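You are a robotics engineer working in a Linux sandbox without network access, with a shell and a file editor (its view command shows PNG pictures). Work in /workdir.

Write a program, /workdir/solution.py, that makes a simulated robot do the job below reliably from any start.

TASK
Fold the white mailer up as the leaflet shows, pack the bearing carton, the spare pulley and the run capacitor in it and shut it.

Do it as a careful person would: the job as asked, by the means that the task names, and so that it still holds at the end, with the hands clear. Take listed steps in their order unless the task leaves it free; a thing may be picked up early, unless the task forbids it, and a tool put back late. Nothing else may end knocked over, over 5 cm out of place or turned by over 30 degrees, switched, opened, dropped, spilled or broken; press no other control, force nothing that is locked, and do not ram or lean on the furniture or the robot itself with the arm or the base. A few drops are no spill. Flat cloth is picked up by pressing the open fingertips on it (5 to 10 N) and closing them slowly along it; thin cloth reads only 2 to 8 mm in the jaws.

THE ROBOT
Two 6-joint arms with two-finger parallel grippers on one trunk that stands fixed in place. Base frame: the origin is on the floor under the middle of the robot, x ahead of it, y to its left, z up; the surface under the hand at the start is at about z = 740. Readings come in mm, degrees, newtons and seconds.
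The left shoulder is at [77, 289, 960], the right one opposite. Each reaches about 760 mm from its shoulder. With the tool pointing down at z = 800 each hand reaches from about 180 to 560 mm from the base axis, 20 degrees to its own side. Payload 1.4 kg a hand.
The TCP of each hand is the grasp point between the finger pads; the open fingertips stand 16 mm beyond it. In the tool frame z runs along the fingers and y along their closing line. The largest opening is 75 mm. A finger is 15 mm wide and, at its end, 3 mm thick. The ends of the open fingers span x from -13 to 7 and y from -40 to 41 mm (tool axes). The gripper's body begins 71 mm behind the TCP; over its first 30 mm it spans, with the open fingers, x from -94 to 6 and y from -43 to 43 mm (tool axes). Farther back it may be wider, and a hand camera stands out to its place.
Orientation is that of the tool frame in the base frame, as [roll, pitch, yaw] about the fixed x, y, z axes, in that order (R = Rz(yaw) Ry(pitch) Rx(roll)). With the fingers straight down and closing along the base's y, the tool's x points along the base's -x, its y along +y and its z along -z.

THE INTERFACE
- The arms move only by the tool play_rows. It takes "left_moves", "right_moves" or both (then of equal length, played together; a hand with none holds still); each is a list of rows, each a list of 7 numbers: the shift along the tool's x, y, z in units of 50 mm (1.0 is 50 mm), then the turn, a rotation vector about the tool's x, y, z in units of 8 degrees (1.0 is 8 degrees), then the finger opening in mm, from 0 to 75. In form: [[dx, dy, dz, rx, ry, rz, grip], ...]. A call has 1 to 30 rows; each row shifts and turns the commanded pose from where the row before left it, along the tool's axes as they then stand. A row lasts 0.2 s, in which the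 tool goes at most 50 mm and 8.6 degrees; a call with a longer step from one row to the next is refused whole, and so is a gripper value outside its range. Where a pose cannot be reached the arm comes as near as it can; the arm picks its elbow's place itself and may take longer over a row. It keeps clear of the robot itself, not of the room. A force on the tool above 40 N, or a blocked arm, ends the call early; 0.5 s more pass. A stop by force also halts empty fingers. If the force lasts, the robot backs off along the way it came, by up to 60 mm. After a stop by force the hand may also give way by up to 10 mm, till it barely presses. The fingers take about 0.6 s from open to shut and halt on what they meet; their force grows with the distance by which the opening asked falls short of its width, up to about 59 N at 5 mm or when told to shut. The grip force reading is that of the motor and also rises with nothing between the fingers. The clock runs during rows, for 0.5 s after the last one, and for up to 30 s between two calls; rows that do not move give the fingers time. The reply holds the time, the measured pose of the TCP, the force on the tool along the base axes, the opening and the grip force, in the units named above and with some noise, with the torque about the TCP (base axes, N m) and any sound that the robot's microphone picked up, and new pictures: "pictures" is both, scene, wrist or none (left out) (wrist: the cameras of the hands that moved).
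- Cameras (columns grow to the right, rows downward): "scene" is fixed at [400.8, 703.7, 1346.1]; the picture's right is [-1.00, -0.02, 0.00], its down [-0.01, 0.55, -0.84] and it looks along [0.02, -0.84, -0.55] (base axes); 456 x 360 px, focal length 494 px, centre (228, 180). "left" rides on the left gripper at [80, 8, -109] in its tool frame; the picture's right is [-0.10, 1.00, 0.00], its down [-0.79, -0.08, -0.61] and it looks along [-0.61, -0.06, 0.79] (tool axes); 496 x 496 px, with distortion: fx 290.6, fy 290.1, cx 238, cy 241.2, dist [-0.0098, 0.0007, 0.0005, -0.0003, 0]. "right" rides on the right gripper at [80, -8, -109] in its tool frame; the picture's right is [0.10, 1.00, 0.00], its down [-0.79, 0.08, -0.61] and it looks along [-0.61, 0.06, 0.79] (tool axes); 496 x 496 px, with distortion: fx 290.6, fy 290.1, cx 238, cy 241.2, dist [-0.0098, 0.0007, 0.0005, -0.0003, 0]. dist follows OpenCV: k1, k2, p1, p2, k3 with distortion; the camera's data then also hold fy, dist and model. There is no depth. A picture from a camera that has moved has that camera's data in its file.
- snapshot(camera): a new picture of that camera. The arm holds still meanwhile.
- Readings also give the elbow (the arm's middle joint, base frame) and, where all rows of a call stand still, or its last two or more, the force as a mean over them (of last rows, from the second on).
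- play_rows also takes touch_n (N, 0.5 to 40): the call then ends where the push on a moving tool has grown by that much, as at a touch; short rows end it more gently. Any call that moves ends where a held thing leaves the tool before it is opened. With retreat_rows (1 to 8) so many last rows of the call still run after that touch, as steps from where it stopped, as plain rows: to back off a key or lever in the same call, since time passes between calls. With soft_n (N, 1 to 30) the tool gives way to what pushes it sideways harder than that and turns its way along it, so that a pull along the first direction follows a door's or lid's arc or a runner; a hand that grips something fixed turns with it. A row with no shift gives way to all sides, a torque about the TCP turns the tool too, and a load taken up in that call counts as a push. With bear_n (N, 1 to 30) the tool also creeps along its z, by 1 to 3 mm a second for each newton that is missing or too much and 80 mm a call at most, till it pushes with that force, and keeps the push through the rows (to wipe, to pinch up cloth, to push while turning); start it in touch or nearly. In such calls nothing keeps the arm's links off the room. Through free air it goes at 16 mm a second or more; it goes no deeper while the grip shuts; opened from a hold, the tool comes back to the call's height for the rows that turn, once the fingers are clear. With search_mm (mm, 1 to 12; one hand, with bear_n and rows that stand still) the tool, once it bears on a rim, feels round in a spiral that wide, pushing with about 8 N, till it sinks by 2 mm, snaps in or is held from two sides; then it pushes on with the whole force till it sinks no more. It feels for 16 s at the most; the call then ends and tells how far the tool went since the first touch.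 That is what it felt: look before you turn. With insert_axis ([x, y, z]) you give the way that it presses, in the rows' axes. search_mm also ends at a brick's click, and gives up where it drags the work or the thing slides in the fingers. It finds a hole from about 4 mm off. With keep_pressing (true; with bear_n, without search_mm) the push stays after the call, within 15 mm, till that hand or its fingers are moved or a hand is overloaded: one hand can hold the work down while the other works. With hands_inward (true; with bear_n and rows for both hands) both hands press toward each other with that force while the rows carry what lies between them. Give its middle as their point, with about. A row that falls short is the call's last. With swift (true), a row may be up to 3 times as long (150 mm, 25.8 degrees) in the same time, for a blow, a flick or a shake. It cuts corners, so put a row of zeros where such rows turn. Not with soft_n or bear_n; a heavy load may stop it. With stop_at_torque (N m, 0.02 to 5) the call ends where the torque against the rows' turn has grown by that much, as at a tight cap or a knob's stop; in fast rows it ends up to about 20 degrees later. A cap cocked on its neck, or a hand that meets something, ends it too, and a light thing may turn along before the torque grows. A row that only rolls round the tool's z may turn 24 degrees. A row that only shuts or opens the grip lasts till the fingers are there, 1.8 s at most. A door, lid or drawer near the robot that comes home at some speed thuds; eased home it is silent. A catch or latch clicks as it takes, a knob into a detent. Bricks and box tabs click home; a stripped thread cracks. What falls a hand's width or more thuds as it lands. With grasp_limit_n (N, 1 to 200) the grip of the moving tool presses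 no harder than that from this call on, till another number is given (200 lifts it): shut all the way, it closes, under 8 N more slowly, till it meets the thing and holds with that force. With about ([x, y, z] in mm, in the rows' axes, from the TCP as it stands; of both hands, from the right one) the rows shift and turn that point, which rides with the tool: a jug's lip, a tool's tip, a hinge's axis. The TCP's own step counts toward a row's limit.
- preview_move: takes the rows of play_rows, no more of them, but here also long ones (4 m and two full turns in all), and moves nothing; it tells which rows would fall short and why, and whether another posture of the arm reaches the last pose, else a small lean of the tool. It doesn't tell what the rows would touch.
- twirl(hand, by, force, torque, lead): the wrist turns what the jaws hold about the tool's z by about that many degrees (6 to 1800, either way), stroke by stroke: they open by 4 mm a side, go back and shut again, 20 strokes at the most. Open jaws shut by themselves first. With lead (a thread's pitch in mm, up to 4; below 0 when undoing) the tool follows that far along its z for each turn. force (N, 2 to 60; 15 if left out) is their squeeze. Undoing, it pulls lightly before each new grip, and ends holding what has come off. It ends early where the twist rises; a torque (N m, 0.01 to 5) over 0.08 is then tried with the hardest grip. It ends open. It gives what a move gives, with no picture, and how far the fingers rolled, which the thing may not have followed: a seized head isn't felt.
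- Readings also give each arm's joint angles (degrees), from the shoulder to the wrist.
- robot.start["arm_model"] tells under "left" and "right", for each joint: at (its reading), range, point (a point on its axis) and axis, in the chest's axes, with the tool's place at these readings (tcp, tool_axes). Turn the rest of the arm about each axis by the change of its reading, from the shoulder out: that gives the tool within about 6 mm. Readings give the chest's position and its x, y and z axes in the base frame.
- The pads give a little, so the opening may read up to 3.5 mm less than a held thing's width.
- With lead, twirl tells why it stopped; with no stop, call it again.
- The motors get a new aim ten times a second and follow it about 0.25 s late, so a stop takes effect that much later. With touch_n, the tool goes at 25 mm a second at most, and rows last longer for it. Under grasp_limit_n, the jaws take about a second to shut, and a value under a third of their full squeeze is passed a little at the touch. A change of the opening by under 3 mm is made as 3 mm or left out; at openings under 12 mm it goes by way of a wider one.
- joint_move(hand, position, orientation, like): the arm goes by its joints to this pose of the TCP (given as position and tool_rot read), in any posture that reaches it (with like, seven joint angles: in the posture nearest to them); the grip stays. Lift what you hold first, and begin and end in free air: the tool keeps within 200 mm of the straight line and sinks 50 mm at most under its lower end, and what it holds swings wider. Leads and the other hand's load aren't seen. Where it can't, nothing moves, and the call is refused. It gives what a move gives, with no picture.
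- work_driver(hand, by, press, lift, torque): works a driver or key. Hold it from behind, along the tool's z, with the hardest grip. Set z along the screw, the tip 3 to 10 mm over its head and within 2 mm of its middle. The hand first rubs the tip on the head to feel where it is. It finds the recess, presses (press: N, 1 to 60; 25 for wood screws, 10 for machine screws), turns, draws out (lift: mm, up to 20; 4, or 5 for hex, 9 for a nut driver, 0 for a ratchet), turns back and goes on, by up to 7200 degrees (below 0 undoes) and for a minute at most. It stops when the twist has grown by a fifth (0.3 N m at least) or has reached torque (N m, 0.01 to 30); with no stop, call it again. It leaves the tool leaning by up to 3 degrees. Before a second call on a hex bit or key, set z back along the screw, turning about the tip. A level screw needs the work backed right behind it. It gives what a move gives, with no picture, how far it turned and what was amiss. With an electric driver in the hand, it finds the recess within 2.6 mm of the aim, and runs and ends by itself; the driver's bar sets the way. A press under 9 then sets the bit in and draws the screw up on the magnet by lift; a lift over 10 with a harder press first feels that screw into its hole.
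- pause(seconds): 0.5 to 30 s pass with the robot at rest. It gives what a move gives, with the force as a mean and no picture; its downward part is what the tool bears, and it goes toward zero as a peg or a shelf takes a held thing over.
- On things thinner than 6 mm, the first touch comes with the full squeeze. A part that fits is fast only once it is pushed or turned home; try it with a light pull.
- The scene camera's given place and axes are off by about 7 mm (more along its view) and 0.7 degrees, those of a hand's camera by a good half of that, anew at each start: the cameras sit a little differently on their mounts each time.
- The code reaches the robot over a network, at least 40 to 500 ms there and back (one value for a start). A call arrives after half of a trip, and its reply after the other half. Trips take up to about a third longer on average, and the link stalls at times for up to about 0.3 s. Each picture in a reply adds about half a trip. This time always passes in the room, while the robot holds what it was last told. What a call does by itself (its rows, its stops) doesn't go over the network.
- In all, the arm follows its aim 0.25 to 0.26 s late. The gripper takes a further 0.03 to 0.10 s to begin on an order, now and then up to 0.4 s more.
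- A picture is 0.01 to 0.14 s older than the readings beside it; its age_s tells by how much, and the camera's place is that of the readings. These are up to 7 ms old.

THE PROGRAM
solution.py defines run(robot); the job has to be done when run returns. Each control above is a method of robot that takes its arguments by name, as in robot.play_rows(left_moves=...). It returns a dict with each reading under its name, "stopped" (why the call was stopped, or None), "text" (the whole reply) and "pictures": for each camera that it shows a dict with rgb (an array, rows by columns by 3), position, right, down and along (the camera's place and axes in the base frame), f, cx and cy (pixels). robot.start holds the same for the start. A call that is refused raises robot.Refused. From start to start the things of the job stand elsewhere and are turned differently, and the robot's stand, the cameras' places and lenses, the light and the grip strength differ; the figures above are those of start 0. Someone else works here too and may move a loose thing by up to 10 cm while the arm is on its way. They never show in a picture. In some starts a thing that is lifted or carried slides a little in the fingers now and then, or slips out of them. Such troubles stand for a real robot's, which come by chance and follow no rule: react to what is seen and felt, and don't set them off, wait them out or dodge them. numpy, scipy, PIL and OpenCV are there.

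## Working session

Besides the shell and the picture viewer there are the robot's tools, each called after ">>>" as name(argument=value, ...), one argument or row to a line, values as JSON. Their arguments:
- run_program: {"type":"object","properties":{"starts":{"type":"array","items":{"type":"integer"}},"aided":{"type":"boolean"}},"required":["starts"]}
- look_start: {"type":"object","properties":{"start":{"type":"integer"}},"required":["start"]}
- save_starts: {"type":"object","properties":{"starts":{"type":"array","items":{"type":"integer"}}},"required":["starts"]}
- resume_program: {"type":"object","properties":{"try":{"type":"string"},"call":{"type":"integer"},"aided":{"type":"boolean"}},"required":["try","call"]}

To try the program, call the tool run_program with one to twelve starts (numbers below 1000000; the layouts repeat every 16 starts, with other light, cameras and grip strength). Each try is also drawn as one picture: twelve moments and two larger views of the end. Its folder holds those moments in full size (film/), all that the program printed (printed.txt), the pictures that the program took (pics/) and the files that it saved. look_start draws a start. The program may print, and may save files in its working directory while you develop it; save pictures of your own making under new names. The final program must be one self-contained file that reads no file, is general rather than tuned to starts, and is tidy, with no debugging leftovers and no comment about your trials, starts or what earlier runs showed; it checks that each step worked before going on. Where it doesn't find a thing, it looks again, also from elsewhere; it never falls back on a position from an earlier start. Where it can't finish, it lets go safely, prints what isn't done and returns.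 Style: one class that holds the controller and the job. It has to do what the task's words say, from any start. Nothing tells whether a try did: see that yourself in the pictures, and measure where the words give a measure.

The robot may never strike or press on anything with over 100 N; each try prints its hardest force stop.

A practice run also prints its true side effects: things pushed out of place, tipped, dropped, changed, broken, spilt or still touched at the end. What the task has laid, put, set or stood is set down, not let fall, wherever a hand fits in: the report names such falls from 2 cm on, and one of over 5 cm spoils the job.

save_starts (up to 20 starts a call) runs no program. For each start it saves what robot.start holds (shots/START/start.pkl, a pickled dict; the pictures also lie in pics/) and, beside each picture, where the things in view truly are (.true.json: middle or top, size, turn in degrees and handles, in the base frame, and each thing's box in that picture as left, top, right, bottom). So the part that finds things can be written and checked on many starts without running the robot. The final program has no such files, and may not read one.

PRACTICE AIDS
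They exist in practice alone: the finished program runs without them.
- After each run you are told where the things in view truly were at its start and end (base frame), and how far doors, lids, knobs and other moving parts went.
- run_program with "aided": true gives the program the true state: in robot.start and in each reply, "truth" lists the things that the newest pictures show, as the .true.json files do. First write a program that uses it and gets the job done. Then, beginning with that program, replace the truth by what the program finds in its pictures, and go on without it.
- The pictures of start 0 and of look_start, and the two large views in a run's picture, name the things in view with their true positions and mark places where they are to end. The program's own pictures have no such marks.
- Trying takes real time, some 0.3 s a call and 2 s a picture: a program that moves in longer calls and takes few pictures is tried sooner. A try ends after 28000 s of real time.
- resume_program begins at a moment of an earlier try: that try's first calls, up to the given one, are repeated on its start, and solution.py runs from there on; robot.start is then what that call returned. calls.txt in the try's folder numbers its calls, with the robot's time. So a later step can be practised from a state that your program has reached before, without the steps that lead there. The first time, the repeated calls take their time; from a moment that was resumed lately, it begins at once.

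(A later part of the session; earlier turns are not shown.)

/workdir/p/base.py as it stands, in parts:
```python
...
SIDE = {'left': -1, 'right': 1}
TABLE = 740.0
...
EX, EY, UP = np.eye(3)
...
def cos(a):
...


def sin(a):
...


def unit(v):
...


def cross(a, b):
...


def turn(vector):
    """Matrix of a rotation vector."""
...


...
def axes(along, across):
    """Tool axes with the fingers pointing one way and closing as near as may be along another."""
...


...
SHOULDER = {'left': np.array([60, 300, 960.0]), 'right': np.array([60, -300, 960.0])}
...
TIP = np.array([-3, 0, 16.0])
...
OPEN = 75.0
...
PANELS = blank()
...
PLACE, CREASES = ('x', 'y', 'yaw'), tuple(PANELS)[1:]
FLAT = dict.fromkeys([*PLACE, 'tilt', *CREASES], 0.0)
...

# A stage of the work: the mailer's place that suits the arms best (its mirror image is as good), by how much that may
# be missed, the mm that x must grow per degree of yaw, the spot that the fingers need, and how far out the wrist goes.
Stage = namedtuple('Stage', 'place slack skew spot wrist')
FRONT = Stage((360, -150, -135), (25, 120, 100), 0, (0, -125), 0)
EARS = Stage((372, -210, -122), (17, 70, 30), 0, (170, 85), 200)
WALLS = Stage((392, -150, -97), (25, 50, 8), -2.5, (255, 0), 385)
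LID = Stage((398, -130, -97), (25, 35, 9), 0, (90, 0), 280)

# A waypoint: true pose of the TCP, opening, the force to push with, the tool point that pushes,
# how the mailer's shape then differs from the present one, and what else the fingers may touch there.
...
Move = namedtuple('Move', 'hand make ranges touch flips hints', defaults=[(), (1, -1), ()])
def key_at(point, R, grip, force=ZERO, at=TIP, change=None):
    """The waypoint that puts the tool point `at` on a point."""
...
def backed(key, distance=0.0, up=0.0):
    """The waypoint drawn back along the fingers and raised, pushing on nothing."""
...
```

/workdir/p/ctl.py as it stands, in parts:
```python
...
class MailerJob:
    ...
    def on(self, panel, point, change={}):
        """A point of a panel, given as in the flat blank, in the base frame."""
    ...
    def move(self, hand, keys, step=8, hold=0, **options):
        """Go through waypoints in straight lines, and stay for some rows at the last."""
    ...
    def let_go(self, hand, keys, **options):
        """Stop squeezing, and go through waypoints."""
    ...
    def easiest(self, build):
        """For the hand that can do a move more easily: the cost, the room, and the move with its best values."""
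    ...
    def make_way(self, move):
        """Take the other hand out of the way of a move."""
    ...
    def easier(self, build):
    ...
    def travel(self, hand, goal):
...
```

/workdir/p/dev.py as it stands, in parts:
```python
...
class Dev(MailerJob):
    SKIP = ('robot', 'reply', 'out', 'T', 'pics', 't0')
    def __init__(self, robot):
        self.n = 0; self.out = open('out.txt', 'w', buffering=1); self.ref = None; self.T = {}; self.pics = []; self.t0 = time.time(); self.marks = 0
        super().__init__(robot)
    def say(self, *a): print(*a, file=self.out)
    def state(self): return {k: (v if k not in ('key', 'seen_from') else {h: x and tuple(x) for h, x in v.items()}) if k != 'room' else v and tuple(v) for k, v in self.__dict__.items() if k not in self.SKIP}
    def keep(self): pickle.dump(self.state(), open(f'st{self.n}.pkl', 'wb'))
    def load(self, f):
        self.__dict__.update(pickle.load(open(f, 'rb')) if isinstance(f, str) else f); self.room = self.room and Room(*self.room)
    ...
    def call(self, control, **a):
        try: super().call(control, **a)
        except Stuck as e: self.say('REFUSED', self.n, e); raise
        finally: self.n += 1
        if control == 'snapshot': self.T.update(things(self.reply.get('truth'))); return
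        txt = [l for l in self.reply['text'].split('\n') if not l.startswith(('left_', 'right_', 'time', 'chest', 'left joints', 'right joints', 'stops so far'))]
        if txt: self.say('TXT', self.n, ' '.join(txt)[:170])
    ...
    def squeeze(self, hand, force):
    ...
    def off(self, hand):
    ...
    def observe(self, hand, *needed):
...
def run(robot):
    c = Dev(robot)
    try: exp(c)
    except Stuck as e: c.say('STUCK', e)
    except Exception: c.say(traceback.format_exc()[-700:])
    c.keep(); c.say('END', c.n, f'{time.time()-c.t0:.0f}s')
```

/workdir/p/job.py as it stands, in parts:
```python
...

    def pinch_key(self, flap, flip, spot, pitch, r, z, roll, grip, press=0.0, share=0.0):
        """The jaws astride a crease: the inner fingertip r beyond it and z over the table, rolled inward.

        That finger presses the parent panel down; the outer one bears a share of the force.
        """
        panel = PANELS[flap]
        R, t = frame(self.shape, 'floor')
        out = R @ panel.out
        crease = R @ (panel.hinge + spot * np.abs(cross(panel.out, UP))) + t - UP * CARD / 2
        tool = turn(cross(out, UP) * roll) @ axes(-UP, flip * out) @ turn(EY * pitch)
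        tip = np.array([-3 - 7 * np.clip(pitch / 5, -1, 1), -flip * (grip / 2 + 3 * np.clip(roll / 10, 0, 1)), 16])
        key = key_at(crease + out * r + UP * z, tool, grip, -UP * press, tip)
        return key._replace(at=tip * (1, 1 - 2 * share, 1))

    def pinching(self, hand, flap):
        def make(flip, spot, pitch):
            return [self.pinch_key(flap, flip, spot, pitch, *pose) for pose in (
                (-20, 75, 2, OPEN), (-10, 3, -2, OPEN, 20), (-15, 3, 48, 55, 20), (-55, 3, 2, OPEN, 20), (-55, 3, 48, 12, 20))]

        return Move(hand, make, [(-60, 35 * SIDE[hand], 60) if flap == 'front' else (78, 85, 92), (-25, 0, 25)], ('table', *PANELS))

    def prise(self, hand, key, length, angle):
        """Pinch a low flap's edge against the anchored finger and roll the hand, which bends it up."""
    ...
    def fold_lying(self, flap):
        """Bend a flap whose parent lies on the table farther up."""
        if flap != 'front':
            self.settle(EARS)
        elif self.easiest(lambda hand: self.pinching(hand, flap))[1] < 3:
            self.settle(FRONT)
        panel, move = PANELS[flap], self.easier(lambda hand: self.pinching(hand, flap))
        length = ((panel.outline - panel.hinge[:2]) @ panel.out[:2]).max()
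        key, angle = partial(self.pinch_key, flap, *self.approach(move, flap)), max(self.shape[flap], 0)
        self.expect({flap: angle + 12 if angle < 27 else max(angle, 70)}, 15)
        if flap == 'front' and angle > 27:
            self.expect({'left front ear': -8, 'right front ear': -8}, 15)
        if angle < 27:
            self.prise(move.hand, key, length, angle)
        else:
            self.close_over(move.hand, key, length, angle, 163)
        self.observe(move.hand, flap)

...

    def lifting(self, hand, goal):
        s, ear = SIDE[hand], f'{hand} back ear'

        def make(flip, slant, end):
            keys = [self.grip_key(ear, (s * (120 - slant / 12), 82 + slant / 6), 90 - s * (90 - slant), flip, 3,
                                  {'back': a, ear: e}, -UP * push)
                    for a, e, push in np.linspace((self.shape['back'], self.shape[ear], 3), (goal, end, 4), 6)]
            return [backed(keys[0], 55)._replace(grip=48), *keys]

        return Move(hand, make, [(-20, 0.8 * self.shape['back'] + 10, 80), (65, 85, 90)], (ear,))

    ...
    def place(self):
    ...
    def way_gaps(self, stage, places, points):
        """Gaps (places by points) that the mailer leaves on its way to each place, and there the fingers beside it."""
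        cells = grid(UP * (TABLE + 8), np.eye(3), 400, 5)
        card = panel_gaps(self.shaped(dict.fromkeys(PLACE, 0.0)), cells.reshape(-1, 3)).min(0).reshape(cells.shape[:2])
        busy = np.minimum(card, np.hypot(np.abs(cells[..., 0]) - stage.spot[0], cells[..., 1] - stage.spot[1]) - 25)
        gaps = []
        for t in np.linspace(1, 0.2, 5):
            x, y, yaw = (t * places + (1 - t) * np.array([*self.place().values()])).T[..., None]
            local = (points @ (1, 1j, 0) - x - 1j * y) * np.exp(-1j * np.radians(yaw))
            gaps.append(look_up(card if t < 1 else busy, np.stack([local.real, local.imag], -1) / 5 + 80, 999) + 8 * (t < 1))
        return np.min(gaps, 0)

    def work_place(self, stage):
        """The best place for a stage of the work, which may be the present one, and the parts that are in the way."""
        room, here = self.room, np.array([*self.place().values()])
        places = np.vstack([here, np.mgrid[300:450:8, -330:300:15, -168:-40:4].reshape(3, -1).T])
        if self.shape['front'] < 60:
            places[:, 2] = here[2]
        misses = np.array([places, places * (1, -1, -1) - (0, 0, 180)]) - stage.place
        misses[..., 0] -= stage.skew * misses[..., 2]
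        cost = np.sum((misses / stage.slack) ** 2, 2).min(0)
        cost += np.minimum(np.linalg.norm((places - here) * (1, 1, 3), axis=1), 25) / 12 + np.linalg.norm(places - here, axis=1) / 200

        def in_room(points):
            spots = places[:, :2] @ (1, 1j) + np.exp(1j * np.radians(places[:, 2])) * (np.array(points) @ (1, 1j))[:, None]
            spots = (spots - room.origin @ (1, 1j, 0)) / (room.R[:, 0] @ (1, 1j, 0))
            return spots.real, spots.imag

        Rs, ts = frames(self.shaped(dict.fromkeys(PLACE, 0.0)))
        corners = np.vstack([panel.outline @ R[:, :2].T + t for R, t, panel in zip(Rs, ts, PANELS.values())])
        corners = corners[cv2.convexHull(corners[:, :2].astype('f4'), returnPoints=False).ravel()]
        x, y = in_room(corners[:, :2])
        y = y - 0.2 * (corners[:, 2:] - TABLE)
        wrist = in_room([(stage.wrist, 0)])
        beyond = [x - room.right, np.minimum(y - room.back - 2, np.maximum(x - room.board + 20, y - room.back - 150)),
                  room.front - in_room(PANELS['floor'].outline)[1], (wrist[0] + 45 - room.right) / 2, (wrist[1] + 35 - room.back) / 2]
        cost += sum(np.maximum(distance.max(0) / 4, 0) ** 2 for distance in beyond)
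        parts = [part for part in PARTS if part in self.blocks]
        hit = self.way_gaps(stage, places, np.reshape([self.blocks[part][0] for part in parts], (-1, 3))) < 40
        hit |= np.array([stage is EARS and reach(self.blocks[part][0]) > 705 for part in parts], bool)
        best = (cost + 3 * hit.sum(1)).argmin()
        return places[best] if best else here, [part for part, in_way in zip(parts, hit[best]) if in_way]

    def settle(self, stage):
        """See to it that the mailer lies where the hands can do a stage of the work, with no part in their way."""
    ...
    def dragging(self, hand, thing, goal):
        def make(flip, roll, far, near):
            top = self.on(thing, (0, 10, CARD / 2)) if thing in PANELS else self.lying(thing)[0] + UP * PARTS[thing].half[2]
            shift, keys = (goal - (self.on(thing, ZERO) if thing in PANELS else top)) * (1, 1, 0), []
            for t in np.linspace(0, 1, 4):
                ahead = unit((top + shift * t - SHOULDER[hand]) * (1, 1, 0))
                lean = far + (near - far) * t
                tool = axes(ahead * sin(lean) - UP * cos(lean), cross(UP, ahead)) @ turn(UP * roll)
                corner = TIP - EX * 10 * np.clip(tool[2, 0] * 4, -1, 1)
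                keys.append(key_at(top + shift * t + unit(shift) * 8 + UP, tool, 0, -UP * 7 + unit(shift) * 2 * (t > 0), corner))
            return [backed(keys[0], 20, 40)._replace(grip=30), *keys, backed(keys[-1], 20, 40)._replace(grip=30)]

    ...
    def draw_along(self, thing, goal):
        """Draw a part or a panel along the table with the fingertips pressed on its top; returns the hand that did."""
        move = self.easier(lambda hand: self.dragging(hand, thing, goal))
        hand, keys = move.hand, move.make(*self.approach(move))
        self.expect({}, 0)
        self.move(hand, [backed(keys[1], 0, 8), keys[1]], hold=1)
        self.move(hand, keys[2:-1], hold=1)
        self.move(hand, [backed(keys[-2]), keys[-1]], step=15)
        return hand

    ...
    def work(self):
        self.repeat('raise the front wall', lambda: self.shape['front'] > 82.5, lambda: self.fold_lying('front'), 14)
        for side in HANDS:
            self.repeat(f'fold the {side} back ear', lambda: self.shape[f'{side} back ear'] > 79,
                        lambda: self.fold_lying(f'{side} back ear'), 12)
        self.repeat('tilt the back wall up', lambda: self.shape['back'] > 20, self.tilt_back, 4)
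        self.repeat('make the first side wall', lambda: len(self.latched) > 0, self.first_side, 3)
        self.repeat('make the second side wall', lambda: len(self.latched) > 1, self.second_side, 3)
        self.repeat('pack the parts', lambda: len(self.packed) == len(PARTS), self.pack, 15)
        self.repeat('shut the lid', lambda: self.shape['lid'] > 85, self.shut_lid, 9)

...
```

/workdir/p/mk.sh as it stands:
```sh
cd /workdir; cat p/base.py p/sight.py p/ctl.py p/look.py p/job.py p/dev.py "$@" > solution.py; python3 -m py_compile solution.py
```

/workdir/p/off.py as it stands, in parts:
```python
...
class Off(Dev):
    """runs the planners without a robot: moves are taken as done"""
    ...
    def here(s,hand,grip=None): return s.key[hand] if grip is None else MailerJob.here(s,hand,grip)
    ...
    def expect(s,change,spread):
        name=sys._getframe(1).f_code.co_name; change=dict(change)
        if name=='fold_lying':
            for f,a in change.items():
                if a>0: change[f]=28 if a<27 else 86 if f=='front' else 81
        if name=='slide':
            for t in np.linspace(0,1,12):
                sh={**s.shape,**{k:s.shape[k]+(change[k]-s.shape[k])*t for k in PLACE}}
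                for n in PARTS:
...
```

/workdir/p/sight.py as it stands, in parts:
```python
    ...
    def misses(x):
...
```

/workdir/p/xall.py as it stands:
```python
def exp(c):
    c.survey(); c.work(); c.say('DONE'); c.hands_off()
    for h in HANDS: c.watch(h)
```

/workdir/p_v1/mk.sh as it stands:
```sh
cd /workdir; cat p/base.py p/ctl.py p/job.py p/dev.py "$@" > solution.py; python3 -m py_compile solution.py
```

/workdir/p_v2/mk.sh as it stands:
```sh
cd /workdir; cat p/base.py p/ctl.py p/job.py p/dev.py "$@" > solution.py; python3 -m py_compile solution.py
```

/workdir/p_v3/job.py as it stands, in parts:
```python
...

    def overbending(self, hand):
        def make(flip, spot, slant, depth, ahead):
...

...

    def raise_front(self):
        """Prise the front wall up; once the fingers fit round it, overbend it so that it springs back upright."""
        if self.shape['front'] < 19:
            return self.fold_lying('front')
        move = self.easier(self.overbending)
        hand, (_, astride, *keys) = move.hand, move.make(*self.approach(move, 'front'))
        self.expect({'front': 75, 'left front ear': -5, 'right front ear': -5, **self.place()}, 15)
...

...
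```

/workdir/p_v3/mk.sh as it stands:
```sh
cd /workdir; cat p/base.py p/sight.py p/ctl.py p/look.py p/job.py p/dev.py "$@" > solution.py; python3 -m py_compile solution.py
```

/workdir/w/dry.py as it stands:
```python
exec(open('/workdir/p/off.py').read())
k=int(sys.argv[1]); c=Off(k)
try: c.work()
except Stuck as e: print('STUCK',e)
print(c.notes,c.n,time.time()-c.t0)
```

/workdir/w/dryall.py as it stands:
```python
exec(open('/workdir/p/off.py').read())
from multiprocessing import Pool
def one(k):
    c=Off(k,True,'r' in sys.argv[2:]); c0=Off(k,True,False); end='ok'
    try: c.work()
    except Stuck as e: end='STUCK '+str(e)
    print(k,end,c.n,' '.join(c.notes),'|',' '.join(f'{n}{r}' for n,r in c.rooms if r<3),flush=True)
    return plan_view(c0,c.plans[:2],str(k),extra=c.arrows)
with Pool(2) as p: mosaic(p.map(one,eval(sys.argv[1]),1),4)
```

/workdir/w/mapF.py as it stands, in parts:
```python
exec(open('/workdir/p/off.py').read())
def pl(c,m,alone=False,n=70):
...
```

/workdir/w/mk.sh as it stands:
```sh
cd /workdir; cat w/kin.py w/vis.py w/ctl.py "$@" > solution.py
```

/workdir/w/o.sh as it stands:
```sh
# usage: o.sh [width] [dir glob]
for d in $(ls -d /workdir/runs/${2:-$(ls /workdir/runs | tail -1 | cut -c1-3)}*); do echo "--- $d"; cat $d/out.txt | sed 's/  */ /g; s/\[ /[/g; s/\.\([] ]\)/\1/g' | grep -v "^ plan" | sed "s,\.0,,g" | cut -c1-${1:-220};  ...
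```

```bash
cd /workdir; python3 - <<'EOF'
def sub(f,a,b,cnt=1):
    s=open(f).read(); assert s.count(a)>=1,(f,a); open(f,'w').write(s.replace(a,b,cnt))
sub('p/dev.py','''        super().__init__(robot)''','''        if len(robot.start.get('pictures') or ()) < 3: self.robot, self.reply = robot, robot.start
        else: super().__init__(robot)
    def resume(self, run, n): self.load(f'/workdir/runs/{run}/st{n}.pkl'); self.n = n''')
EOF
cat > p/x1.py <<'EOF'
def exp(c):
    c.resume('047_start10',36); hand='right'
    for share,start,pitch in ((.125,-2.3,12),(.125,-2.3,0),(.25,-2.3,12),(.125,-4,12),(.125,-2.3,12)):
        c.say('share',share,start,pitch)
        key=partial(c.pinch_key,'front',1,25,pitch); anchor=75-62.6-4.5
        c.travel(hand,key(-20,75,2,OPEN)); c.observe(hand)
        c.move(hand, [key(-anchor, 25, start, OPEN), key(-anchor, 4, start, OPEN), key(-anchor, 3, start, OPEN, 20, share)], hold=1); c.off(hand)
        c.squeeze(hand,14); c.off(hand)
        c.let_go(hand, [key(-anchor, 3, start, OPEN, 20), key(-anchor, 6, start / 2, OPEN), key(-20, 75, 2, OPEN)]); c.expect(c.place(),8)
    c.observe(hand)
EOF
sh p/mk.sh p/x1.py
```

```text
(no output)
```

>>> resume_program(
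  try="047_start10",
  call=36,
  aided=true,
)

```text
start 10: the program ran to its end; ended at 164 s after 39 calls; force stops 0; side effects: none; picture: runs/049_start10/film.png
truly, at the start (base frame, mm): white mailer middle [327.0, -222.0, 741.0], turned -115.0 degrees; bearing carton middle [693.0, -223.0, 749.0], turned 23.0 degrees; white mailer inside top [331.0, -223.0, 743.0], turned -115.0 degrees; spare pulley middle [613.0, 88.0, 749.0], turned -124.0 degrees; run capacitor middle [584.0, -27.0, 750.0], turned -118.0 degrees; white mailer front wall middle [245.0, -184.0, 741.0], turned to 0.0 degrees (shut 90.0, open 0.0); white mailer right outer wall middle [274.0, -335.0, 741.0], turned to -0.0 degrees (shut 90.0, open 0.0); white mailer back wall middle [409.0, -260.0, 741.0], turned to -0.0 degrees (shut 90.0, open 0.0); white mailer right front ear middle [197.0, -289.0, 741.0], turned to -0.0 degrees (shut 90.0, open 0.0); white mailer right back ear middle [359.0, -365.0, 741.0], turned to 0.0 degrees (shut 90.0, open 0.0); white mailer right wall top middle [259.0, -367.0, 741.0], turned to 0.0 degrees (shut 90.0, open 0.0); white mailer left outer wall middle [380.0, -108.0, 741.0], turned to -0.0 degrees (shut 90.0, open 0.0); white mailer right inner wall middle [245.0, -398.0, 741.0], turned to 0.0 degrees (shut 90.0, open 0.0); white mailer left front ear middle [295.0, -79.0, 741.0], turned to -0.0 degrees (shut 90.0, open 0.0); white mailer left back ear middle [457.0, -154.0, 741.0], turned to 0.0 degrees (shut 90.0, open 0.0); white mailer lid middle [490.0, -298.0, 741.0], turned to -0.0 degrees (shut 90.0, open 0.0)
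truly, at the end (base frame, mm): white mailer middle [341.0, -225.0, 742.0], turned -114.0 degrees; bearing carton middle [693.0, -223.0, 749.0], turned 23.0 degrees; white mailer inside top [344.0, -227.0, 743.0], turned -114.0 degrees; spare pulley middle [613.0, 88.0, 749.0], turned -124.0 degrees; run capacitor middle [584.0, -27.0, 750.0], turned -118.0 degrees; white mailer front wall middle [258.0, -189.0, 742.0], turned to 0.1 degrees (shut 90.0, open 0.0); white mailer right front ear middle [212.0, -295.0, 742.0], turned to 0.4 degrees (shut 90.0, open 0.0); white mailer right outer wall middle [290.0, -339.0, 742.0], turned to 0.2 degrees (shut 90.0, open 0.0); white mailer left front ear middle [306.0, -83.0, 742.0], turned to 0.3 degrees (shut 90.0, open 0.0); white mailer right wall top middle [276.0, -371.0, 742.0], turned to -0.0 degrees (shut 90.0, open 0.0); white mailer back wall middle [424.0, -262.0, 742.0], turned to -0.0 degrees (shut 90.0, open 0.0); white mailer left outer wall middle [391.0, -111.0, 742.0], turned to 0.1 degrees (shut 90.0, open 0.0); white mailer right inner wall middle [263.0, -403.0, 742.0], turned to -0.0 degrees (shut 90.0, open 0.0); white mailer right back ear middle [376.0, -367.0, 742.0], turned to 0.1 degrees (shut 90.0, open 0.0); white mailer left wall top middle [405.0, -79.0, 742.0], turned to -0.0 degrees (shut 90.0, open 0.0); white mailer left back ear middle [469.0, -155.0, 742.0], turned to 0.0 degrees (shut 90.0, open 0.0)
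truly, parts that move: white mailer front wall turns from 90 (shut) to 0 (open) degrees: 0 at the start, -1.2 to 0.2 on the way, 0.1 at the end; white mailer right outer wall turns from 90 (shut) to 0 (open) degrees: -0 at the start, -0 to 0.3 on the way, 0.2 at the end; white mailer back wall turns from 90 (shut) to 0 (open) degrees: -0 at the start, -0.1 to 0.1 on the way, -0 at the end; white mailer right front ear turns from 90 (shut) to 0 (open) degrees: -0 at the start, -0 to 0.4 on the way, 0.4 at the end; white mailer right back ear turns from 90 (shut) to 0 (open) degrees: 0 at the start, 0 to 0.1 on the way, 0.1 at the end; white mailer right wall top turns from 90 (shut) to 0 (open) degrees: 0 at the start, 0 to 0 on the way, -0 at the end; white mailer left outer wall turns from 90 (shut) to 0 (open) degrees: -0 at the start, -0.1 to 0.1 on the way, 0.1 at the end; white mailer right inner wall turns from 90 (shut) to 0 (open) degrees: 0 at the start, 0 to 0 on the way, -0 at the end
```

```bash
cd /workdir; sh w/o.sh 200
```

```text
--- /workdir/runs/049_start10
share 0.125 -2.3 12
# 39 r 2 [327 -224 -115] 
 at 40 [28.9 -127.4 1.9] [28.8 -52.5 4.2] turn [-0.5 0.7 0.1] F [-1.3 4.3 19.4] gap 75
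 at 42 [29.2 -124.2 1.8] [29.1 -55 4 ] turn [-0.5 0.6 0 ] F [-1.5 0.5 20.6] gap 69.2
share 0.125 -2.3 0
# 46 r 2 [327 -224 -115] g[69]
TXT 47 right hand out of reach, approached as far as the arm can: row 15 (row 15: the arm would meet the robot's body; short by 4 mm and 1 degrees)
 at 48 [24.9 -125 2.5] [25.1 -50 5.6] turn [0.4 -0.3 -0.2] F [0.1 -1.3 1.6] gap 75
 at 50 [25 -92.8 5.3] [25 -92.8 5.3] turn [-1 -0.2 -0.1] F [-0.3 -0.9 3.3] gap 0
TXT 51 right hand out of reach, approached as far as the arm can: row 10 (row 10: the arm would meet the robot's body; short by 4 mm and 1 degrees)
share 0.25 -2.3 12
# 55 r 2 [340 -227 -113] g[0]
 at 56 [27.5 -126.4 2.2] [27.7 -52 4.4] turn [-0.6 0.8 -0.1] F [-1.6 1.9 20.6] gap 74.5
 at 58 [27.8 -122.8 2.2] [27.7 -54.6 4.4] turn [-0.5 0.8 0.1] F [-1.3 -0 19.8] gap 68.3
share 0.125 -4 12
# 62 r 2 [340 -226 -113] g[68]
 at 63 [28.5 -127.9 1.6] [27.3 -53.4 4.2] turn [-2 1 1] F [-0.6 5.6 24.3] gap 74.5
 at 65 [28.9 -124.6 1.8] [29.1 -63.3 3.9] turn [-2 0.8 -0.1] F [-1.6 0.9 22 ] gap 61.4
share 0.125 -2.3 12
# 69 r 2 [342 -227 -113] g[61]
 at 70 [27.8 -126.8 2 ] [27.6 -52.4 4.2] turn [-0.6 0.8 0.2] F [-1.3 3.5 18.7] gap 74.5
 at 72 [28 -124.1 1.9] [27.8 -55.2 4 ] turn [-0.6 0.7 0.2] F [-0.3 -0.7 19.3] gap 69
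# 75 r 2 [342 -227 -113] g[69]
END 75 113s
```

```bash
cd /workdir; cat > p/x1.py <<'EOF'
def exp(c):
    c.resume('047_start15',36); hand='left'; sign=1
    for lean,roll,press,grip in ((0,0,7,0),(15,0,7,0),(15,90,7,0),(0,0,7,60),(0,0,3,0),(30,0,3,0),(-10,0,14,0),(15,0,14,0)):
        sign=1 if c.shape['x']<295 else -1
        top=c.on('floor',(0,35,1.5)); shift=EX*35*sign; ahead=unit((top-SHOULDER[hand])*(1,1,0))
        tool=axes(ahead*sin(lean)-UP*cos(lean),cross(UP,ahead))@turn(UP*roll); corner=TIP-EX*10*np.clip(tool[2,0]*4,-1,1)
        K=[key_at(top+shift*t+UP,tool,grip,-UP*press+unit(shift)*press*.3*t,corner) for t in (0,1)]
        try: c.travel(hand,backed(K[0],10,40))
        except Stuck as e: c.say(e); continue
        c.move(hand,[backed(K[0],0,8),K[0]],hold=1); a=c.here(hand); f0=c.reply['left_ft_force']
        c.move(hand,[K[1]],hold=2); b=c.here(hand); f1=c.reply['left_ft_force']; p0=np.array([*c.place().values()])
        c.move(hand,[backed(K[1]),backed(K[1],10,60)],step=15); c.expect({'x':c.shape['x']+sign*15,'y':c.shape['y']},12); c.observe(hand)
        c.say(lean,roll,press,grip,'cmd',sign*35,'tip',b.p+b.R@corner-a.p-a.R@corner,'card',np.array([*c.place().values()])-p0,f0,f1)
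EOF
sh p/mk.sh p/x1.py
```

```text
(no output)
```

>>> resume_program(
  try="047_start15",
  call=36,
  aided=true,
)

```text
start 15: the program ran to its end; ended at 159 s after 49 calls; force stops 0; side effects: none; picture: runs/050_start15/film.png
truly, at the start (base frame, mm): white mailer middle [285.0, 84.0, 741.0], turned -73.0 degrees; bearing carton middle [498.0, 456.0, 749.0], turned 144.0 degrees; white mailer inside top [289.0, 85.0, 743.0], turned -73.0 degrees; spare pulley middle [502.0, 301.0, 749.0], turned 152.0 degrees; run capacitor middle [323.0, 439.0, 750.0], turned 28.0 degrees; white mailer right outer wall middle [321.0, -36.0, 741.0], turned to -0.0 degrees (shut 90.0, open 0.0); white mailer right front ear middle [234.0, -53.0, 741.0], turned to -0.0 degrees (shut 90.0, open 0.0); white mailer front wall middle [199.0, 58.0, 741.0], turned to 0.0 degrees (shut 90.0, open 0.0); white mailer right wall top middle [332.0, -69.0, 741.0], turned to 0.0 degrees (shut 90.0, open 0.0); white mailer right back ear middle [404.0, -1.0, 741.0], turned to 0.0 degrees (shut 90.0, open 0.0); white mailer right inner wall middle [341.0, -102.0, 741.0], turned to 0.0 degrees (shut 90.0, open 0.0); white mailer back wall middle [372.0, 110.0, 741.0], turned to -0.0 degrees (shut 90.0, open 0.0); white mailer left inner wall middle [229.0, 270.0, 741.0], turned to 0.0 degrees (shut 90.0, open 0.0); white mailer left back ear middle [337.0, 221.0, 741.0], turned to 0.0 degrees (shut 90.0, open 0.0); white mailer left wall top middle [239.0, 237.0, 741.0], turned to 0.0 degrees (shut 90.0, open 0.0); white mailer left lid wing middle [427.0, 237.0, 741.0], turned to 0.0 degrees (shut 90.0, open 0.0)
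truly, at the end (base frame, mm): white mailer middle [294.0, 75.0, 741.0], turned -73.0 degrees; bearing carton middle [498.0, 456.0, 749.0], turned 144.0 degrees; white mailer inside top [298.0, 76.0, 743.0], turned -73.0 degrees; spare pulley middle [502.0, 301.0, 749.0], turned 152.0 degrees; run capacitor middle [323.0, 439.0, 750.0], turned 28.0 degrees; white mailer back wall middle [381.0, 102.0, 742.0], turned to 0.0 degrees (shut 90.0, open 0.0); white mailer front wall middle [208.0, 48.0, 742.0], turned to 0.1 degrees (shut 90.0, open 0.0); white mailer left outer wall middle [257.0, 194.0, 742.0], turned to 0.0 degrees (shut 90.0, open 0.0); white mailer left back ear middle [345.0, 212.0, 742.0], turned to 0.0 degrees (shut 90.0, open 0.0); white mailer right outer wall middle [331.0, -45.0, 742.0], turned to 0.1 degrees (shut 90.0, open 0.0); white mailer left front ear middle [175.0, 159.0, 742.0], turned to 0.0 degrees (shut 90.0, open 0.0); white mailer left wall top middle [247.0, 227.0, 742.0], turned to -0.0 degrees (shut 90.0, open 0.0); white mailer right back ear middle [414.0, -10.0, 742.0], turned to 0.3 degrees (shut 90.0, open 0.0); white mailer right front ear middle [244.0, -63.0, 742.0], turned to 0.1 degrees (shut 90.0, open 0.0); white mailer lid middle [466.0, 128.0, 742.0], turned to -0.0 degrees (shut 90.0, open 0.0); white mailer right wall top middle [342.0, -78.0, 742.0], turned to 0.0 degrees (shut 90.0, open 0.0)
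truly, parts that move: white mailer right outer wall turns from 90 (shut) to 0 (open) degrees: -0 at the start, -0 to 0.5 on the way, 0.1 at the end; white mailer right front ear turns from 90 (shut) to 0 (open) degrees: -0 at the start, -0 to 0.1 on the way, 0.1 at the end; white mailer front wall turns from 90 (shut) to 0 (open) degrees: 0 at the start, 0 to 0.1 on the way, 0.1 at the end; white mailer right wall top turns from 90 (shut) to 0 (open) degrees: 0 at the start, 0 to 0 on the way, 0 at the end; white mailer right back ear turns from 90 (shut) to 0 (open) degrees: 0 at the start, 0 to 0.3 on the way, 0.3 at the end; white mailer right inner wall turns from 90 (shut) to 0 (open) degrees: 0 at the start, 0 to 0 on the way, 0 at the end; white mailer back wall turns from 90 (shut) to 0 (open) degrees: -0 at the start, -0 to -0 on the way, 0 at the end; white mailer left inner wall turns from 90 (shut) to 0 (open) degrees: 0 at the start, 0 to 0 on the way, 0 at the end
```

```bash
cd /workdir; sh w/o.sh 200 | grep -v '^#'
```

```text
--- /workdir/runs/050_start15
0 0 7 0 cmd 35 tip [15.6 4.4 0.1] card [14 2.7 0.4] [0.6, 0.1, 9.8] [-3.7, -0.4, 7.7]
15 0 7 0 cmd 35 tip [7.4 2.3 -0.2] card [7.8 -1.1 0 ] [-0.4, 0.2, 10] [-5.7, 0.8, 11.9]
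15 90 7 0 cmd -35 tip [-21.9 -3.4 -0.4] card [-17.3 -3.4 0.1] [-2.9, 0.6, 15.2] [2.4, -1.1, 6.7]
0 0 7 60 cmd 35 tip [20.7 4.9 0.7] card [16.2 4.6 -0 ] [0.2, -0.4, 10.7] [-3, 0.7, 6.8]
0 0 3 0 cmd -35 tip [-20.2 -4.8 0.5] card [-13.3 -2.3 0 ] [0.8, 0, 7] [2.3, 0.4, 3.7]
30 0 3 0 cmd 35 tip [26.8 -3.5 0.2] card [21.6 -4.4 -0.1] [-3.1, 2, 13.1] [-4.4, 0.2, 8.7]
-10 0 14 0 cmd -35 tip [-16.5 -2.8 -0.1] card [-12.5 -2.8 0.1] [0.8, -0.6, 14.6] [7.2, 0.4, 16.3]
TXT 81 left hand out of reach, approached as far as the arm can: row 5 (row 5: the arm would meet the robot's body; short by 3 mm and 0 degrees)
15 0 14 0 cmd -35 tip [-5.6 -2.6 2.1] card [-6.6 -2.6 -0.1] [-0.9, 0.3, 18.4] [0.9, 1.4, 1.6]
END 85 78s
```

```bash
cd /workdir; python3 - <<'EOF'
def sub(f,a,b,cnt=1):
    s=open(f).read(); assert s.count(a)>=1,(f,a); open(f,'w').write(s.replace(a,b,cnt))
J='p/job.py'
old=open('p_v3/job.py').read(); a=old.index('    def overbending('); b=old.index('    def lifting(')
part=old[a:b].replace('''        if self.shape['front'] < 19:
            return self.fold_lying('front')
        move = self.easier(self.overbending)
''','''        if self.shape['front'] < 19 or self.easiest(self.overbending)[1] < 2:
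            if self.shape['front'] < 60:
                return self.fold_lying('front')
            self.settle(EARS)
        move = self.easier(self.overbending)
''')
sub(J,'    def lifting(',part+'    def lifting(')
sub(J,"lambda: self.fold_lying('front'), 14)","self.raise_front, 14)")
sub(J,'''        if flap == 'front' and angle > 27:
            self.expect({'left front ear': -8, 'right front ear': -8}, 15)
''','')
sub(J,"max(angle, 70)}, 15)","min(angle + 25, 82)}, 15)")
sub(J,'''        def make(flip, spot, pitch):
            return [self.pinch_key(flap, flip, spot, pitch, *pose) for pose in (
                (-20, 75, 2, OPEN), (-10, 3, -2, OPEN, 20), (-15, 3, 48, 55, 20), (-55, 3, 2, OPEN, 20), (-55, 3, 48, 12, 20))]

        return Move(hand, make, [(-60, 35 * SIDE[hand], 60) if flap == 'front' else (78, 85, 92), (-25, 0, 25)], ('table', *PANELS))''',
'''        def make(flip, spot, pitch):
            return [self.pinch_key(flap, flip, spot, pitch, *pose) for pose in (
                (-20, 75, 2, OPEN), (-10, 3, -2, OPEN, 20), (-15, 3, 48, 55, 20), (-55, 3, 2, OPEN, 20), (-55, 3, 48, 12, 20))]

        spots = (28, 35, 60) if flap == 'front' else (78, 85, 92)
        flips = [(flip, side) for flip in (1, -1) for side in (1, -1)[:1 + (flap == 'front')]]
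        return Move(hand, make, [spots, (-25, 0, 25)], ('table', *PANELS), flips)''')
sub(J,"crease = R @ (panel.hinge + spot * np.abs","(flip, side), out = flips, R @ panel.out\n        crease = R @ (panel.hinge + side * spot * np.abs")
sub(J,"        out = R @ panel.out\n        (flip, side)","        (flip, side)")
sub(J,"def pinch_key(self, flap, flip, spot","def pinch_key(self, flap, flips, spot")
sub(J,"cost += np.minimum(np.linalg.norm((places - here) * (1, 1, 3), axis=1), 25) / 12 + np.linalg.norm(places - here, axis=1) / 200","cost[1:] += 2.5 + np.linalg.norm((places[1:] - here) * (1, 1, 3), axis=1) / 250")
sub(J,"        y = y - 0.2 * (corners[:, 2:] - TABLE)\n","        y = y - 0.2 * (corners[:, 2:] - TABLE)\n        x[:, 0] = y[:, 0] = 0\n")
sub(J,"tool, 0, -UP * 7 + unit(shift) * 2 * (t > 0), corner)","tool, 0, -UP * 5 + unit(shift) * 2 * (t > 0), corner)")
sub(J,'''        self.move(hand, keys[2:-1], hold=1)
        self.move(hand, [backed(keys[-2]), keys[-1]], step=15)
''','''        start = self.here(hand).p - keys[1].p
        self.move(hand, keys[2:-1], hold=1)
        lag = (keys[-2].p + start - self.here(hand).p) * (1, 1, 0)
        if 6 < np.linalg.norm(lag) < 45:
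            self.move(hand, [keys[-2]._replace(p=keys[-2].p + lag)], hold=1)
        self.move(hand, [backed(keys[-2]), keys[-1]], step=15)
''')
sub('p/off.py',"change[f]=28 if a<27 else 86 if f=='front' else 81","change[f]=(28 if a<27 else 62 if f=='front' else 81)\n        if name=='raise_front': change.update(front=86)")
EOF
cat > w/mapE.py <<'EOF'
exec(open('/workdir/w/mapF.py').read().split('if __name__')[0])
def stageE(c,place):
    c.shape={**FLAT,**dict(zip(PLACE,place)),'front':65}; R=[pl(c,c.overbending('right'),True,60)[1]]
    return ''.join('-' if r<0 else str(min(9,int(r))) for r in R)
c=Off(0,True,False); c.blocks={}
for yaw in eval(sys.argv[1]):
    for x in (340,360,380,400): print(yaw,x,*[stageE(c,(x,y,yaw)) for y in (-60,-100,-140,-180,-220,-260,-300)],flush=True)
EOF
(python3 w/mapE.py "(-110,-120,-130)" > w/m1.txt &  python3 w/mapE.py "(-140,-150,-160)" > w/m2.txt; wait); paste w/m1.txt w/m2.txt
```

```text
-110 340 5 3 - - - - -	-140 340 7 7 8 7 4 2 -
-110 360 4 2 - - - - -	-140 360 7 7 6 6 6 3 -
-110 380 2 1 - - - - -	-140 380 7 7 6 8 6 3 -
-110 400 1 - - - - - -	-140 400 7 7 7 6 5 4 -
-120 340 6 4 5 - - - -	-150 340 7 7 7 7 6 5 3
-120 360 6 5 2 - - - -	-150 360 7 7 8 7 7 6 4
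-120 380 5 2 4 - - - -	-150 380 7 7 7 6 7 4 3
-120 400 5 3 4 - - - -	-150 400 7 7 7 7 6 5 3
-130 340 7 6 3 2 0 - -	-160 340 7 7 7 7 8 7 7
-130 360 7 6 5 5 0 - -	-160 360 7 7 7 7 7 7 5
-130 380 6 5 6 5 0 - -	-160 380 7 7 7 7 7 6 6
-130 400 6 6 5 4 1 - -	-160 400 7 7 7 7 7 6 6
```

```bash
cd /workdir; python3 - <<'EOF'
def sub(f,a,b,cnt=1):
    s=open(f).read(); assert s.count(a)>=1,(f,a); open(f,'w').write(s.replace(a,b,cnt))
s=open('p/base.py').read()
a=s.index('# A stage of the work'); b=s.index('# A waypoint: true pose')
s=s[:a]+'''# A stage of the work: the mailer's place that suits the arms best (its mirror image is as good), by how much that may
# be missed, how x follows yaw and yaw follows y, the spot that the fingers need, and how far out the wrist goes.
Stage = namedtuple('Stage', 'place slack skew spot wrist')
FRONT = Stage((360, -150, -135), (25, 120, 100), (0, 0), (0, -125), 0)
EARS = Stage((366, -170, -138), (17, 90, 11), (0, 0.22), (170, 85), 200)
WALLS = Stage((392, -150, -97), (25, 50, 8), (-2.5, 0), (255, 0), 385)
LID = Stage((398, -130, -97), (25, 35, 9), (0, 0), (90, 0), 280)

'''+s[b:]
open('p/base.py','w').write(s)
sub('p/job.py',"        misses[..., 0] -= stage.skew * misses[..., 2]\n","        misses[..., [0, 2]] -= misses[..., [2, 1]] * stage.skew\n")
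EOF
time python3 w/dryall.py "range(16)"
```

```text
0 ok 308 drag s 597>648 slide[388,-150,-96] drag r 634>497 | 
1 ok 321 drag s 549>615 slide[364,-180,-140] slide[388,-150,-96] drag r 691>515 | 
2 ok 323 drag b 537>623 slide[364,-180,-140] slide[388,-165,-96] drag r 629>554 | 
3 ok 320 slide[364,-165,-136] slide[380,-150,-92] drag r 521>490 drag s 696>499 | 
4 ok 322 slide[348,75,-52] drag b 417>498 slide[404,180,-72] slide[396,135,-84] | 
5 ok 321 drag b 586>635 slide[340,-180,-144] slide[388,-135,-96] drag b 635>503 | 
6 ok 310 slide[364,-180,-140] slide[388,-180,-96] drag r 555>504 drag s 651>505 | 
7 ok 312 drag s 707>541 drag b 740>636 slide[388,-150,-96] drag r 578>490 | 
8 ok 309 slide[364,-135,-128] drag b 387>491 slide[388,150,-84] drag r 330>411 | 
9 ok 324 drag s 714>622 slide[364,-180,-140] slide[388,-150,-96] drag r 637>518 drag b 703>506 | 
10 ok 316 slide[364,-180,-140] slide[380,-180,-96] drag r 627>502 | 
11 ok 315 slide[356,-165,-136] slide[388,-150,-96] drag r 548>501 | 
12 ok 337 slide[332,0,-61] drag s 428>478 slide[364,150,-48] drag b 383>458 slide[396,195,-80] slide[396,135,-84] | 
13 ok 305 slide[364,-180,-140] slide[388,-150,-96] plough bearing carton drag r 581>522 | 
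15 ok 317 slide[332,60,-73] drag r 364>345 slide[388,195,-80] slide[396,135,-84] | 
14 ok 328 slide[340,-180,-148] drag b 538>507 slide[388,-165,-96] drag r 618>499 drag s 698>499 drag s 499>482 | r:overbending-11 r:dragging-4
real	4m7.587s
user	8m1.400s
sys	0m7.391s
```

```bash
cd /workdir; for k in 13 14; do python3 w/dry.py $k > w/d$k.txt 2>&1 & done; wait; for k in 13 14; do echo "--- $k"; grep -E -B1 '^    |SLIDE|DRAG' w/d$k.txt | sed 's/  */ /g' | cut -c1-140 | head -30; tail -1 w/d$k.txt; done
```

```text
--- 13
== 23 fold the left back ear (4s)
 SLIDE 23 [ 364. -180. -140.]
--
== 73 make the first side wall (6s)
 SLIDE 73 [ 388. -150. -96.]
--
== 194 pack the parts (13s)
 DRAG 194 run capacitor [579. 144.] [495. 101.]
['slide[364,-180,-140]', 'slide[388,-150,-96]', 'plough bearing carton', 'drag r 581>522'] 308 24.332684993743896
--- 14
 plan r overbending [2523.4 -10.7] -1 [-46.2 15.1 29.1 42. ]
 [ 55. 27. 18. 40. -25. 25.] room 43 {'plank': -15, 'arm': -15}
 [ 51. 34. 20. 30. -25. 22.] room 44 {'plank': 0, 'arm': 2}
 [ 3. 59. 13. 37. 68. -26.] room 20 {'back/b6': 2, 'table': 5}
== 22 fold the left back ear (7s)
 SLIDE 22 [ 340. -180. -148.]
--
== 76 make the first side wall (10s)
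 DRAG 76 bearing carton [470. 22.] [487. 129.]
 plan l dragging [ 0. 32.1] 1 [ 0. 25. 25.]
 SLIDE 85 [ 388. -165. -96.]
--
== 206 pack the parts (17s)
 DRAG 206 run capacitor [587. -54.] [ 509. -248.]
--
== 227 pack the parts (23s)
 DRAG 227 spare pulley [684. -68.] [456. 83.]
['slide[340,-180,-148]', 'drag b 538>507', 'slide[388,-165,-96]', 'drag r 618>498', 'drag s 698>498'] 331 34.70086169242859
```

```bash
cd /workdir; python3 - <<'EOF'
def sub(f,a,b,cnt=1):
    s=open(f).read(); assert s.count(a)>=1,(f,a); open(f,'w').write(s.replace(a,b,cnt))
J='p/job.py'
sub(J,'''        if self.shape['front'] < 19 or self.easiest(self.overbending)[1] < 2:
            if self.shape['front'] < 60:
                return self.fold_lying('front')
            self.settle(EARS)
        move = self.easier(self.overbending)
''','''        _, room, move = self.easiest(self.overbending) if self.shape['front'] > 19 else (0, 0, None)
        if room < 2:
            if self.shape['front'] < 60:
                return self.fold_lying('front')
            self.settle(EARS)
            move = self.easiest(self.overbending)[2]
        move = self.make_way(move)
''')
sub(J,"for t in np.linspace(1, 0.2, 5):","for t in np.linspace(1, 0.125, 8):")
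sub('p/dev.py',"        try: super().call(control, **a)","        t = time.time(); self.cpu = getattr(self, 'cpu', 0)\n        try: super().call(control, **a); self.cpu += time.time() - t")
sub('p/dev.py',"c.say('END', c.n, f'{time.time()-c.t0:.0f}s')","c.say('END', c.n, f'{time.time()-c.t0:.0f}s, in calls {c.cpu:.0f}s')")
sub('p/dev.py',"SKIP = ('robot',","SKIP = ('cpu', 'robot',")
EOF
sh p/mk.sh p/xall.py
```

```text
(no output)
```

>>> run_program(
  starts=[10],
  aided=true,
)

```text
start 10: the program ran to its end; ended at 1002 s after 393 calls; force stops 6, the hardest at 40 N; side effects: none; picture: runs/051_start10/film.png
truly, at the start (base frame, mm): white mailer middle [327.0, -222.0, 741.0], turned -115.0 degrees; bearing carton middle [693.0, -223.0, 749.0], turned 23.0 degrees; white mailer inside top [331.0, -223.0, 743.0], turned -115.0 degrees; spare pulley middle [613.0, 88.0, 749.0], turned -124.0 degrees; run capacitor middle [584.0, -27.0, 750.0], turned -118.0 degrees; white mailer front wall middle [245.0, -184.0, 741.0], turned to 0.0 degrees (shut 90.0, open 0.0); white mailer right outer wall middle [274.0, -335.0, 741.0], turned to -0.0 degrees (shut 90.0, open 0.0); white mailer back wall middle [409.0, -260.0, 741.0], turned to -0.0 degrees (shut 90.0, open 0.0); white mailer right front ear middle [197.0, -289.0, 741.0], turned to -0.0 degrees (shut 90.0, open 0.0); white mailer right back ear middle [359.0, -365.0, 741.0], turned to 0.0 degrees (shut 90.0, open 0.0); white mailer right wall top middle [259.0, -367.0, 741.0], turned to 0.0 degrees (shut 90.0, open 0.0); white mailer left outer wall middle [380.0, -108.0, 741.0], turned to -0.0 degrees (shut 90.0, open 0.0); white mailer right inner wall middle [245.0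, -398.0, 741.0], turned to 0.0 degrees (shut 90.0, open 0.0); white mailer left front ear middle [295.0, -79.0, 741.0], turned to -0.0 degrees (shut 90.0, open 0.0); white mailer left back ear middle [457.0, -154.0, 741.0], turned to 0.0 degrees (shut 90.0, open 0.0); white mailer lid middle [490.0, -298.0, 741.0], turned to -0.0 degrees (shut 90.0, open 0.0)
truly, at the end (base frame, mm): white mailer middle [401.0, -204.0, 763.0], turned -102.0 degrees; bearing carton middle [709.0, -187.0, 749.0], turned 31.0 degrees; white mailer inside top [405.0, -205.0, 763.0], turned -102.0 degrees; spare pulley middle [613.0, 88.0, 749.0], turned -124.0 degrees; run capacitor middle [525.0, 105.0, 750.0], turned -109.0 degrees; white mailer left front ear middle [399.0, -108.0, 807.0], turned to 80.3 degrees (shut 90.0, open 0.0); white mailer front wall middle [356.0, -195.0, 815.0], turned to 85.1 degrees (shut 90.0, open 0.0); white mailer left outer wall middle [426.0, -82.0, 764.0], turned to 0.0 degrees (shut 90.0, open 0.0); white mailer right front ear middle [362.0, -287.0, 807.0], turned to 91.8 degrees (shut 90.0, open 0.0); white mailer left wall top middle [433.0, -48.0, 764.0], turned to 0.0 degrees (shut 90.0, open 0.0); white mailer left back ear middle [501.0, -129.0, 770.0], turned to 82.0 degrees (shut 90.0, open 0.0); white mailer left inner wall middle [440.0, -14.0, 764.0], turned to -0.0 degrees (shut 90.0, open 0.0); white mailer back wall middle [486.0, -222.0, 745.0], turned to 26.4 degrees (shut 90.0, open 0.0); white mailer right outer wall middle [376.0, -327.0, 763.0], turned to 0.0 degrees (shut 90.0, open 0.0); white mailer right back ear middle [463.0, -314.0, 770.0], turned to 79.5 degrees (shut 90.0, open 0.0); white mailer right wall top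 middle [369.0, -361.0, 764.0], turned to 0.0 degrees (shut 90.0, open 0.0)
truly, parts that move: white mailer front wall turns from 90 (shut) to 0 (open) degrees: 0 at the start, 0 to 148.4 on the way, 85.1 at the end; white mailer right outer wall turns from 90 (shut) to 0 (open) degrees: -0 at the start, -0.1 to 1.4 on the way, 0 at the end; white mailer back wall turns from 90 (shut) to 0 (open) degrees: -0 at the start, -0.8 to 69.4 on the way, 26.4 at the end; white mailer right front ear turns from 90 (shut) to 0 (open) degrees: -0 at the start, -24.9 to 169.6 on the way, 91.8 at the end; white mailer right back ear turns from 90 (shut) to 0 (open) degrees: 0 at the start, 0 to 157.4 on the way, 79.5 at the end; white mailer right wall top turns from 90 (shut) to 0 (open) degrees: 0 at the start, -0.2 to 0.1 on the way, 0 at the end; white mailer left outer wall turns from 90 (shut) to 0 (open) degrees: -0 at the start, -0 to 1.9 on the way, 0 at the end; white mailer right inner wall turns from 90 (shut) to 0 (open) degrees: 0 at the start, -0.2 to 0 on the way, -0 at the end
```

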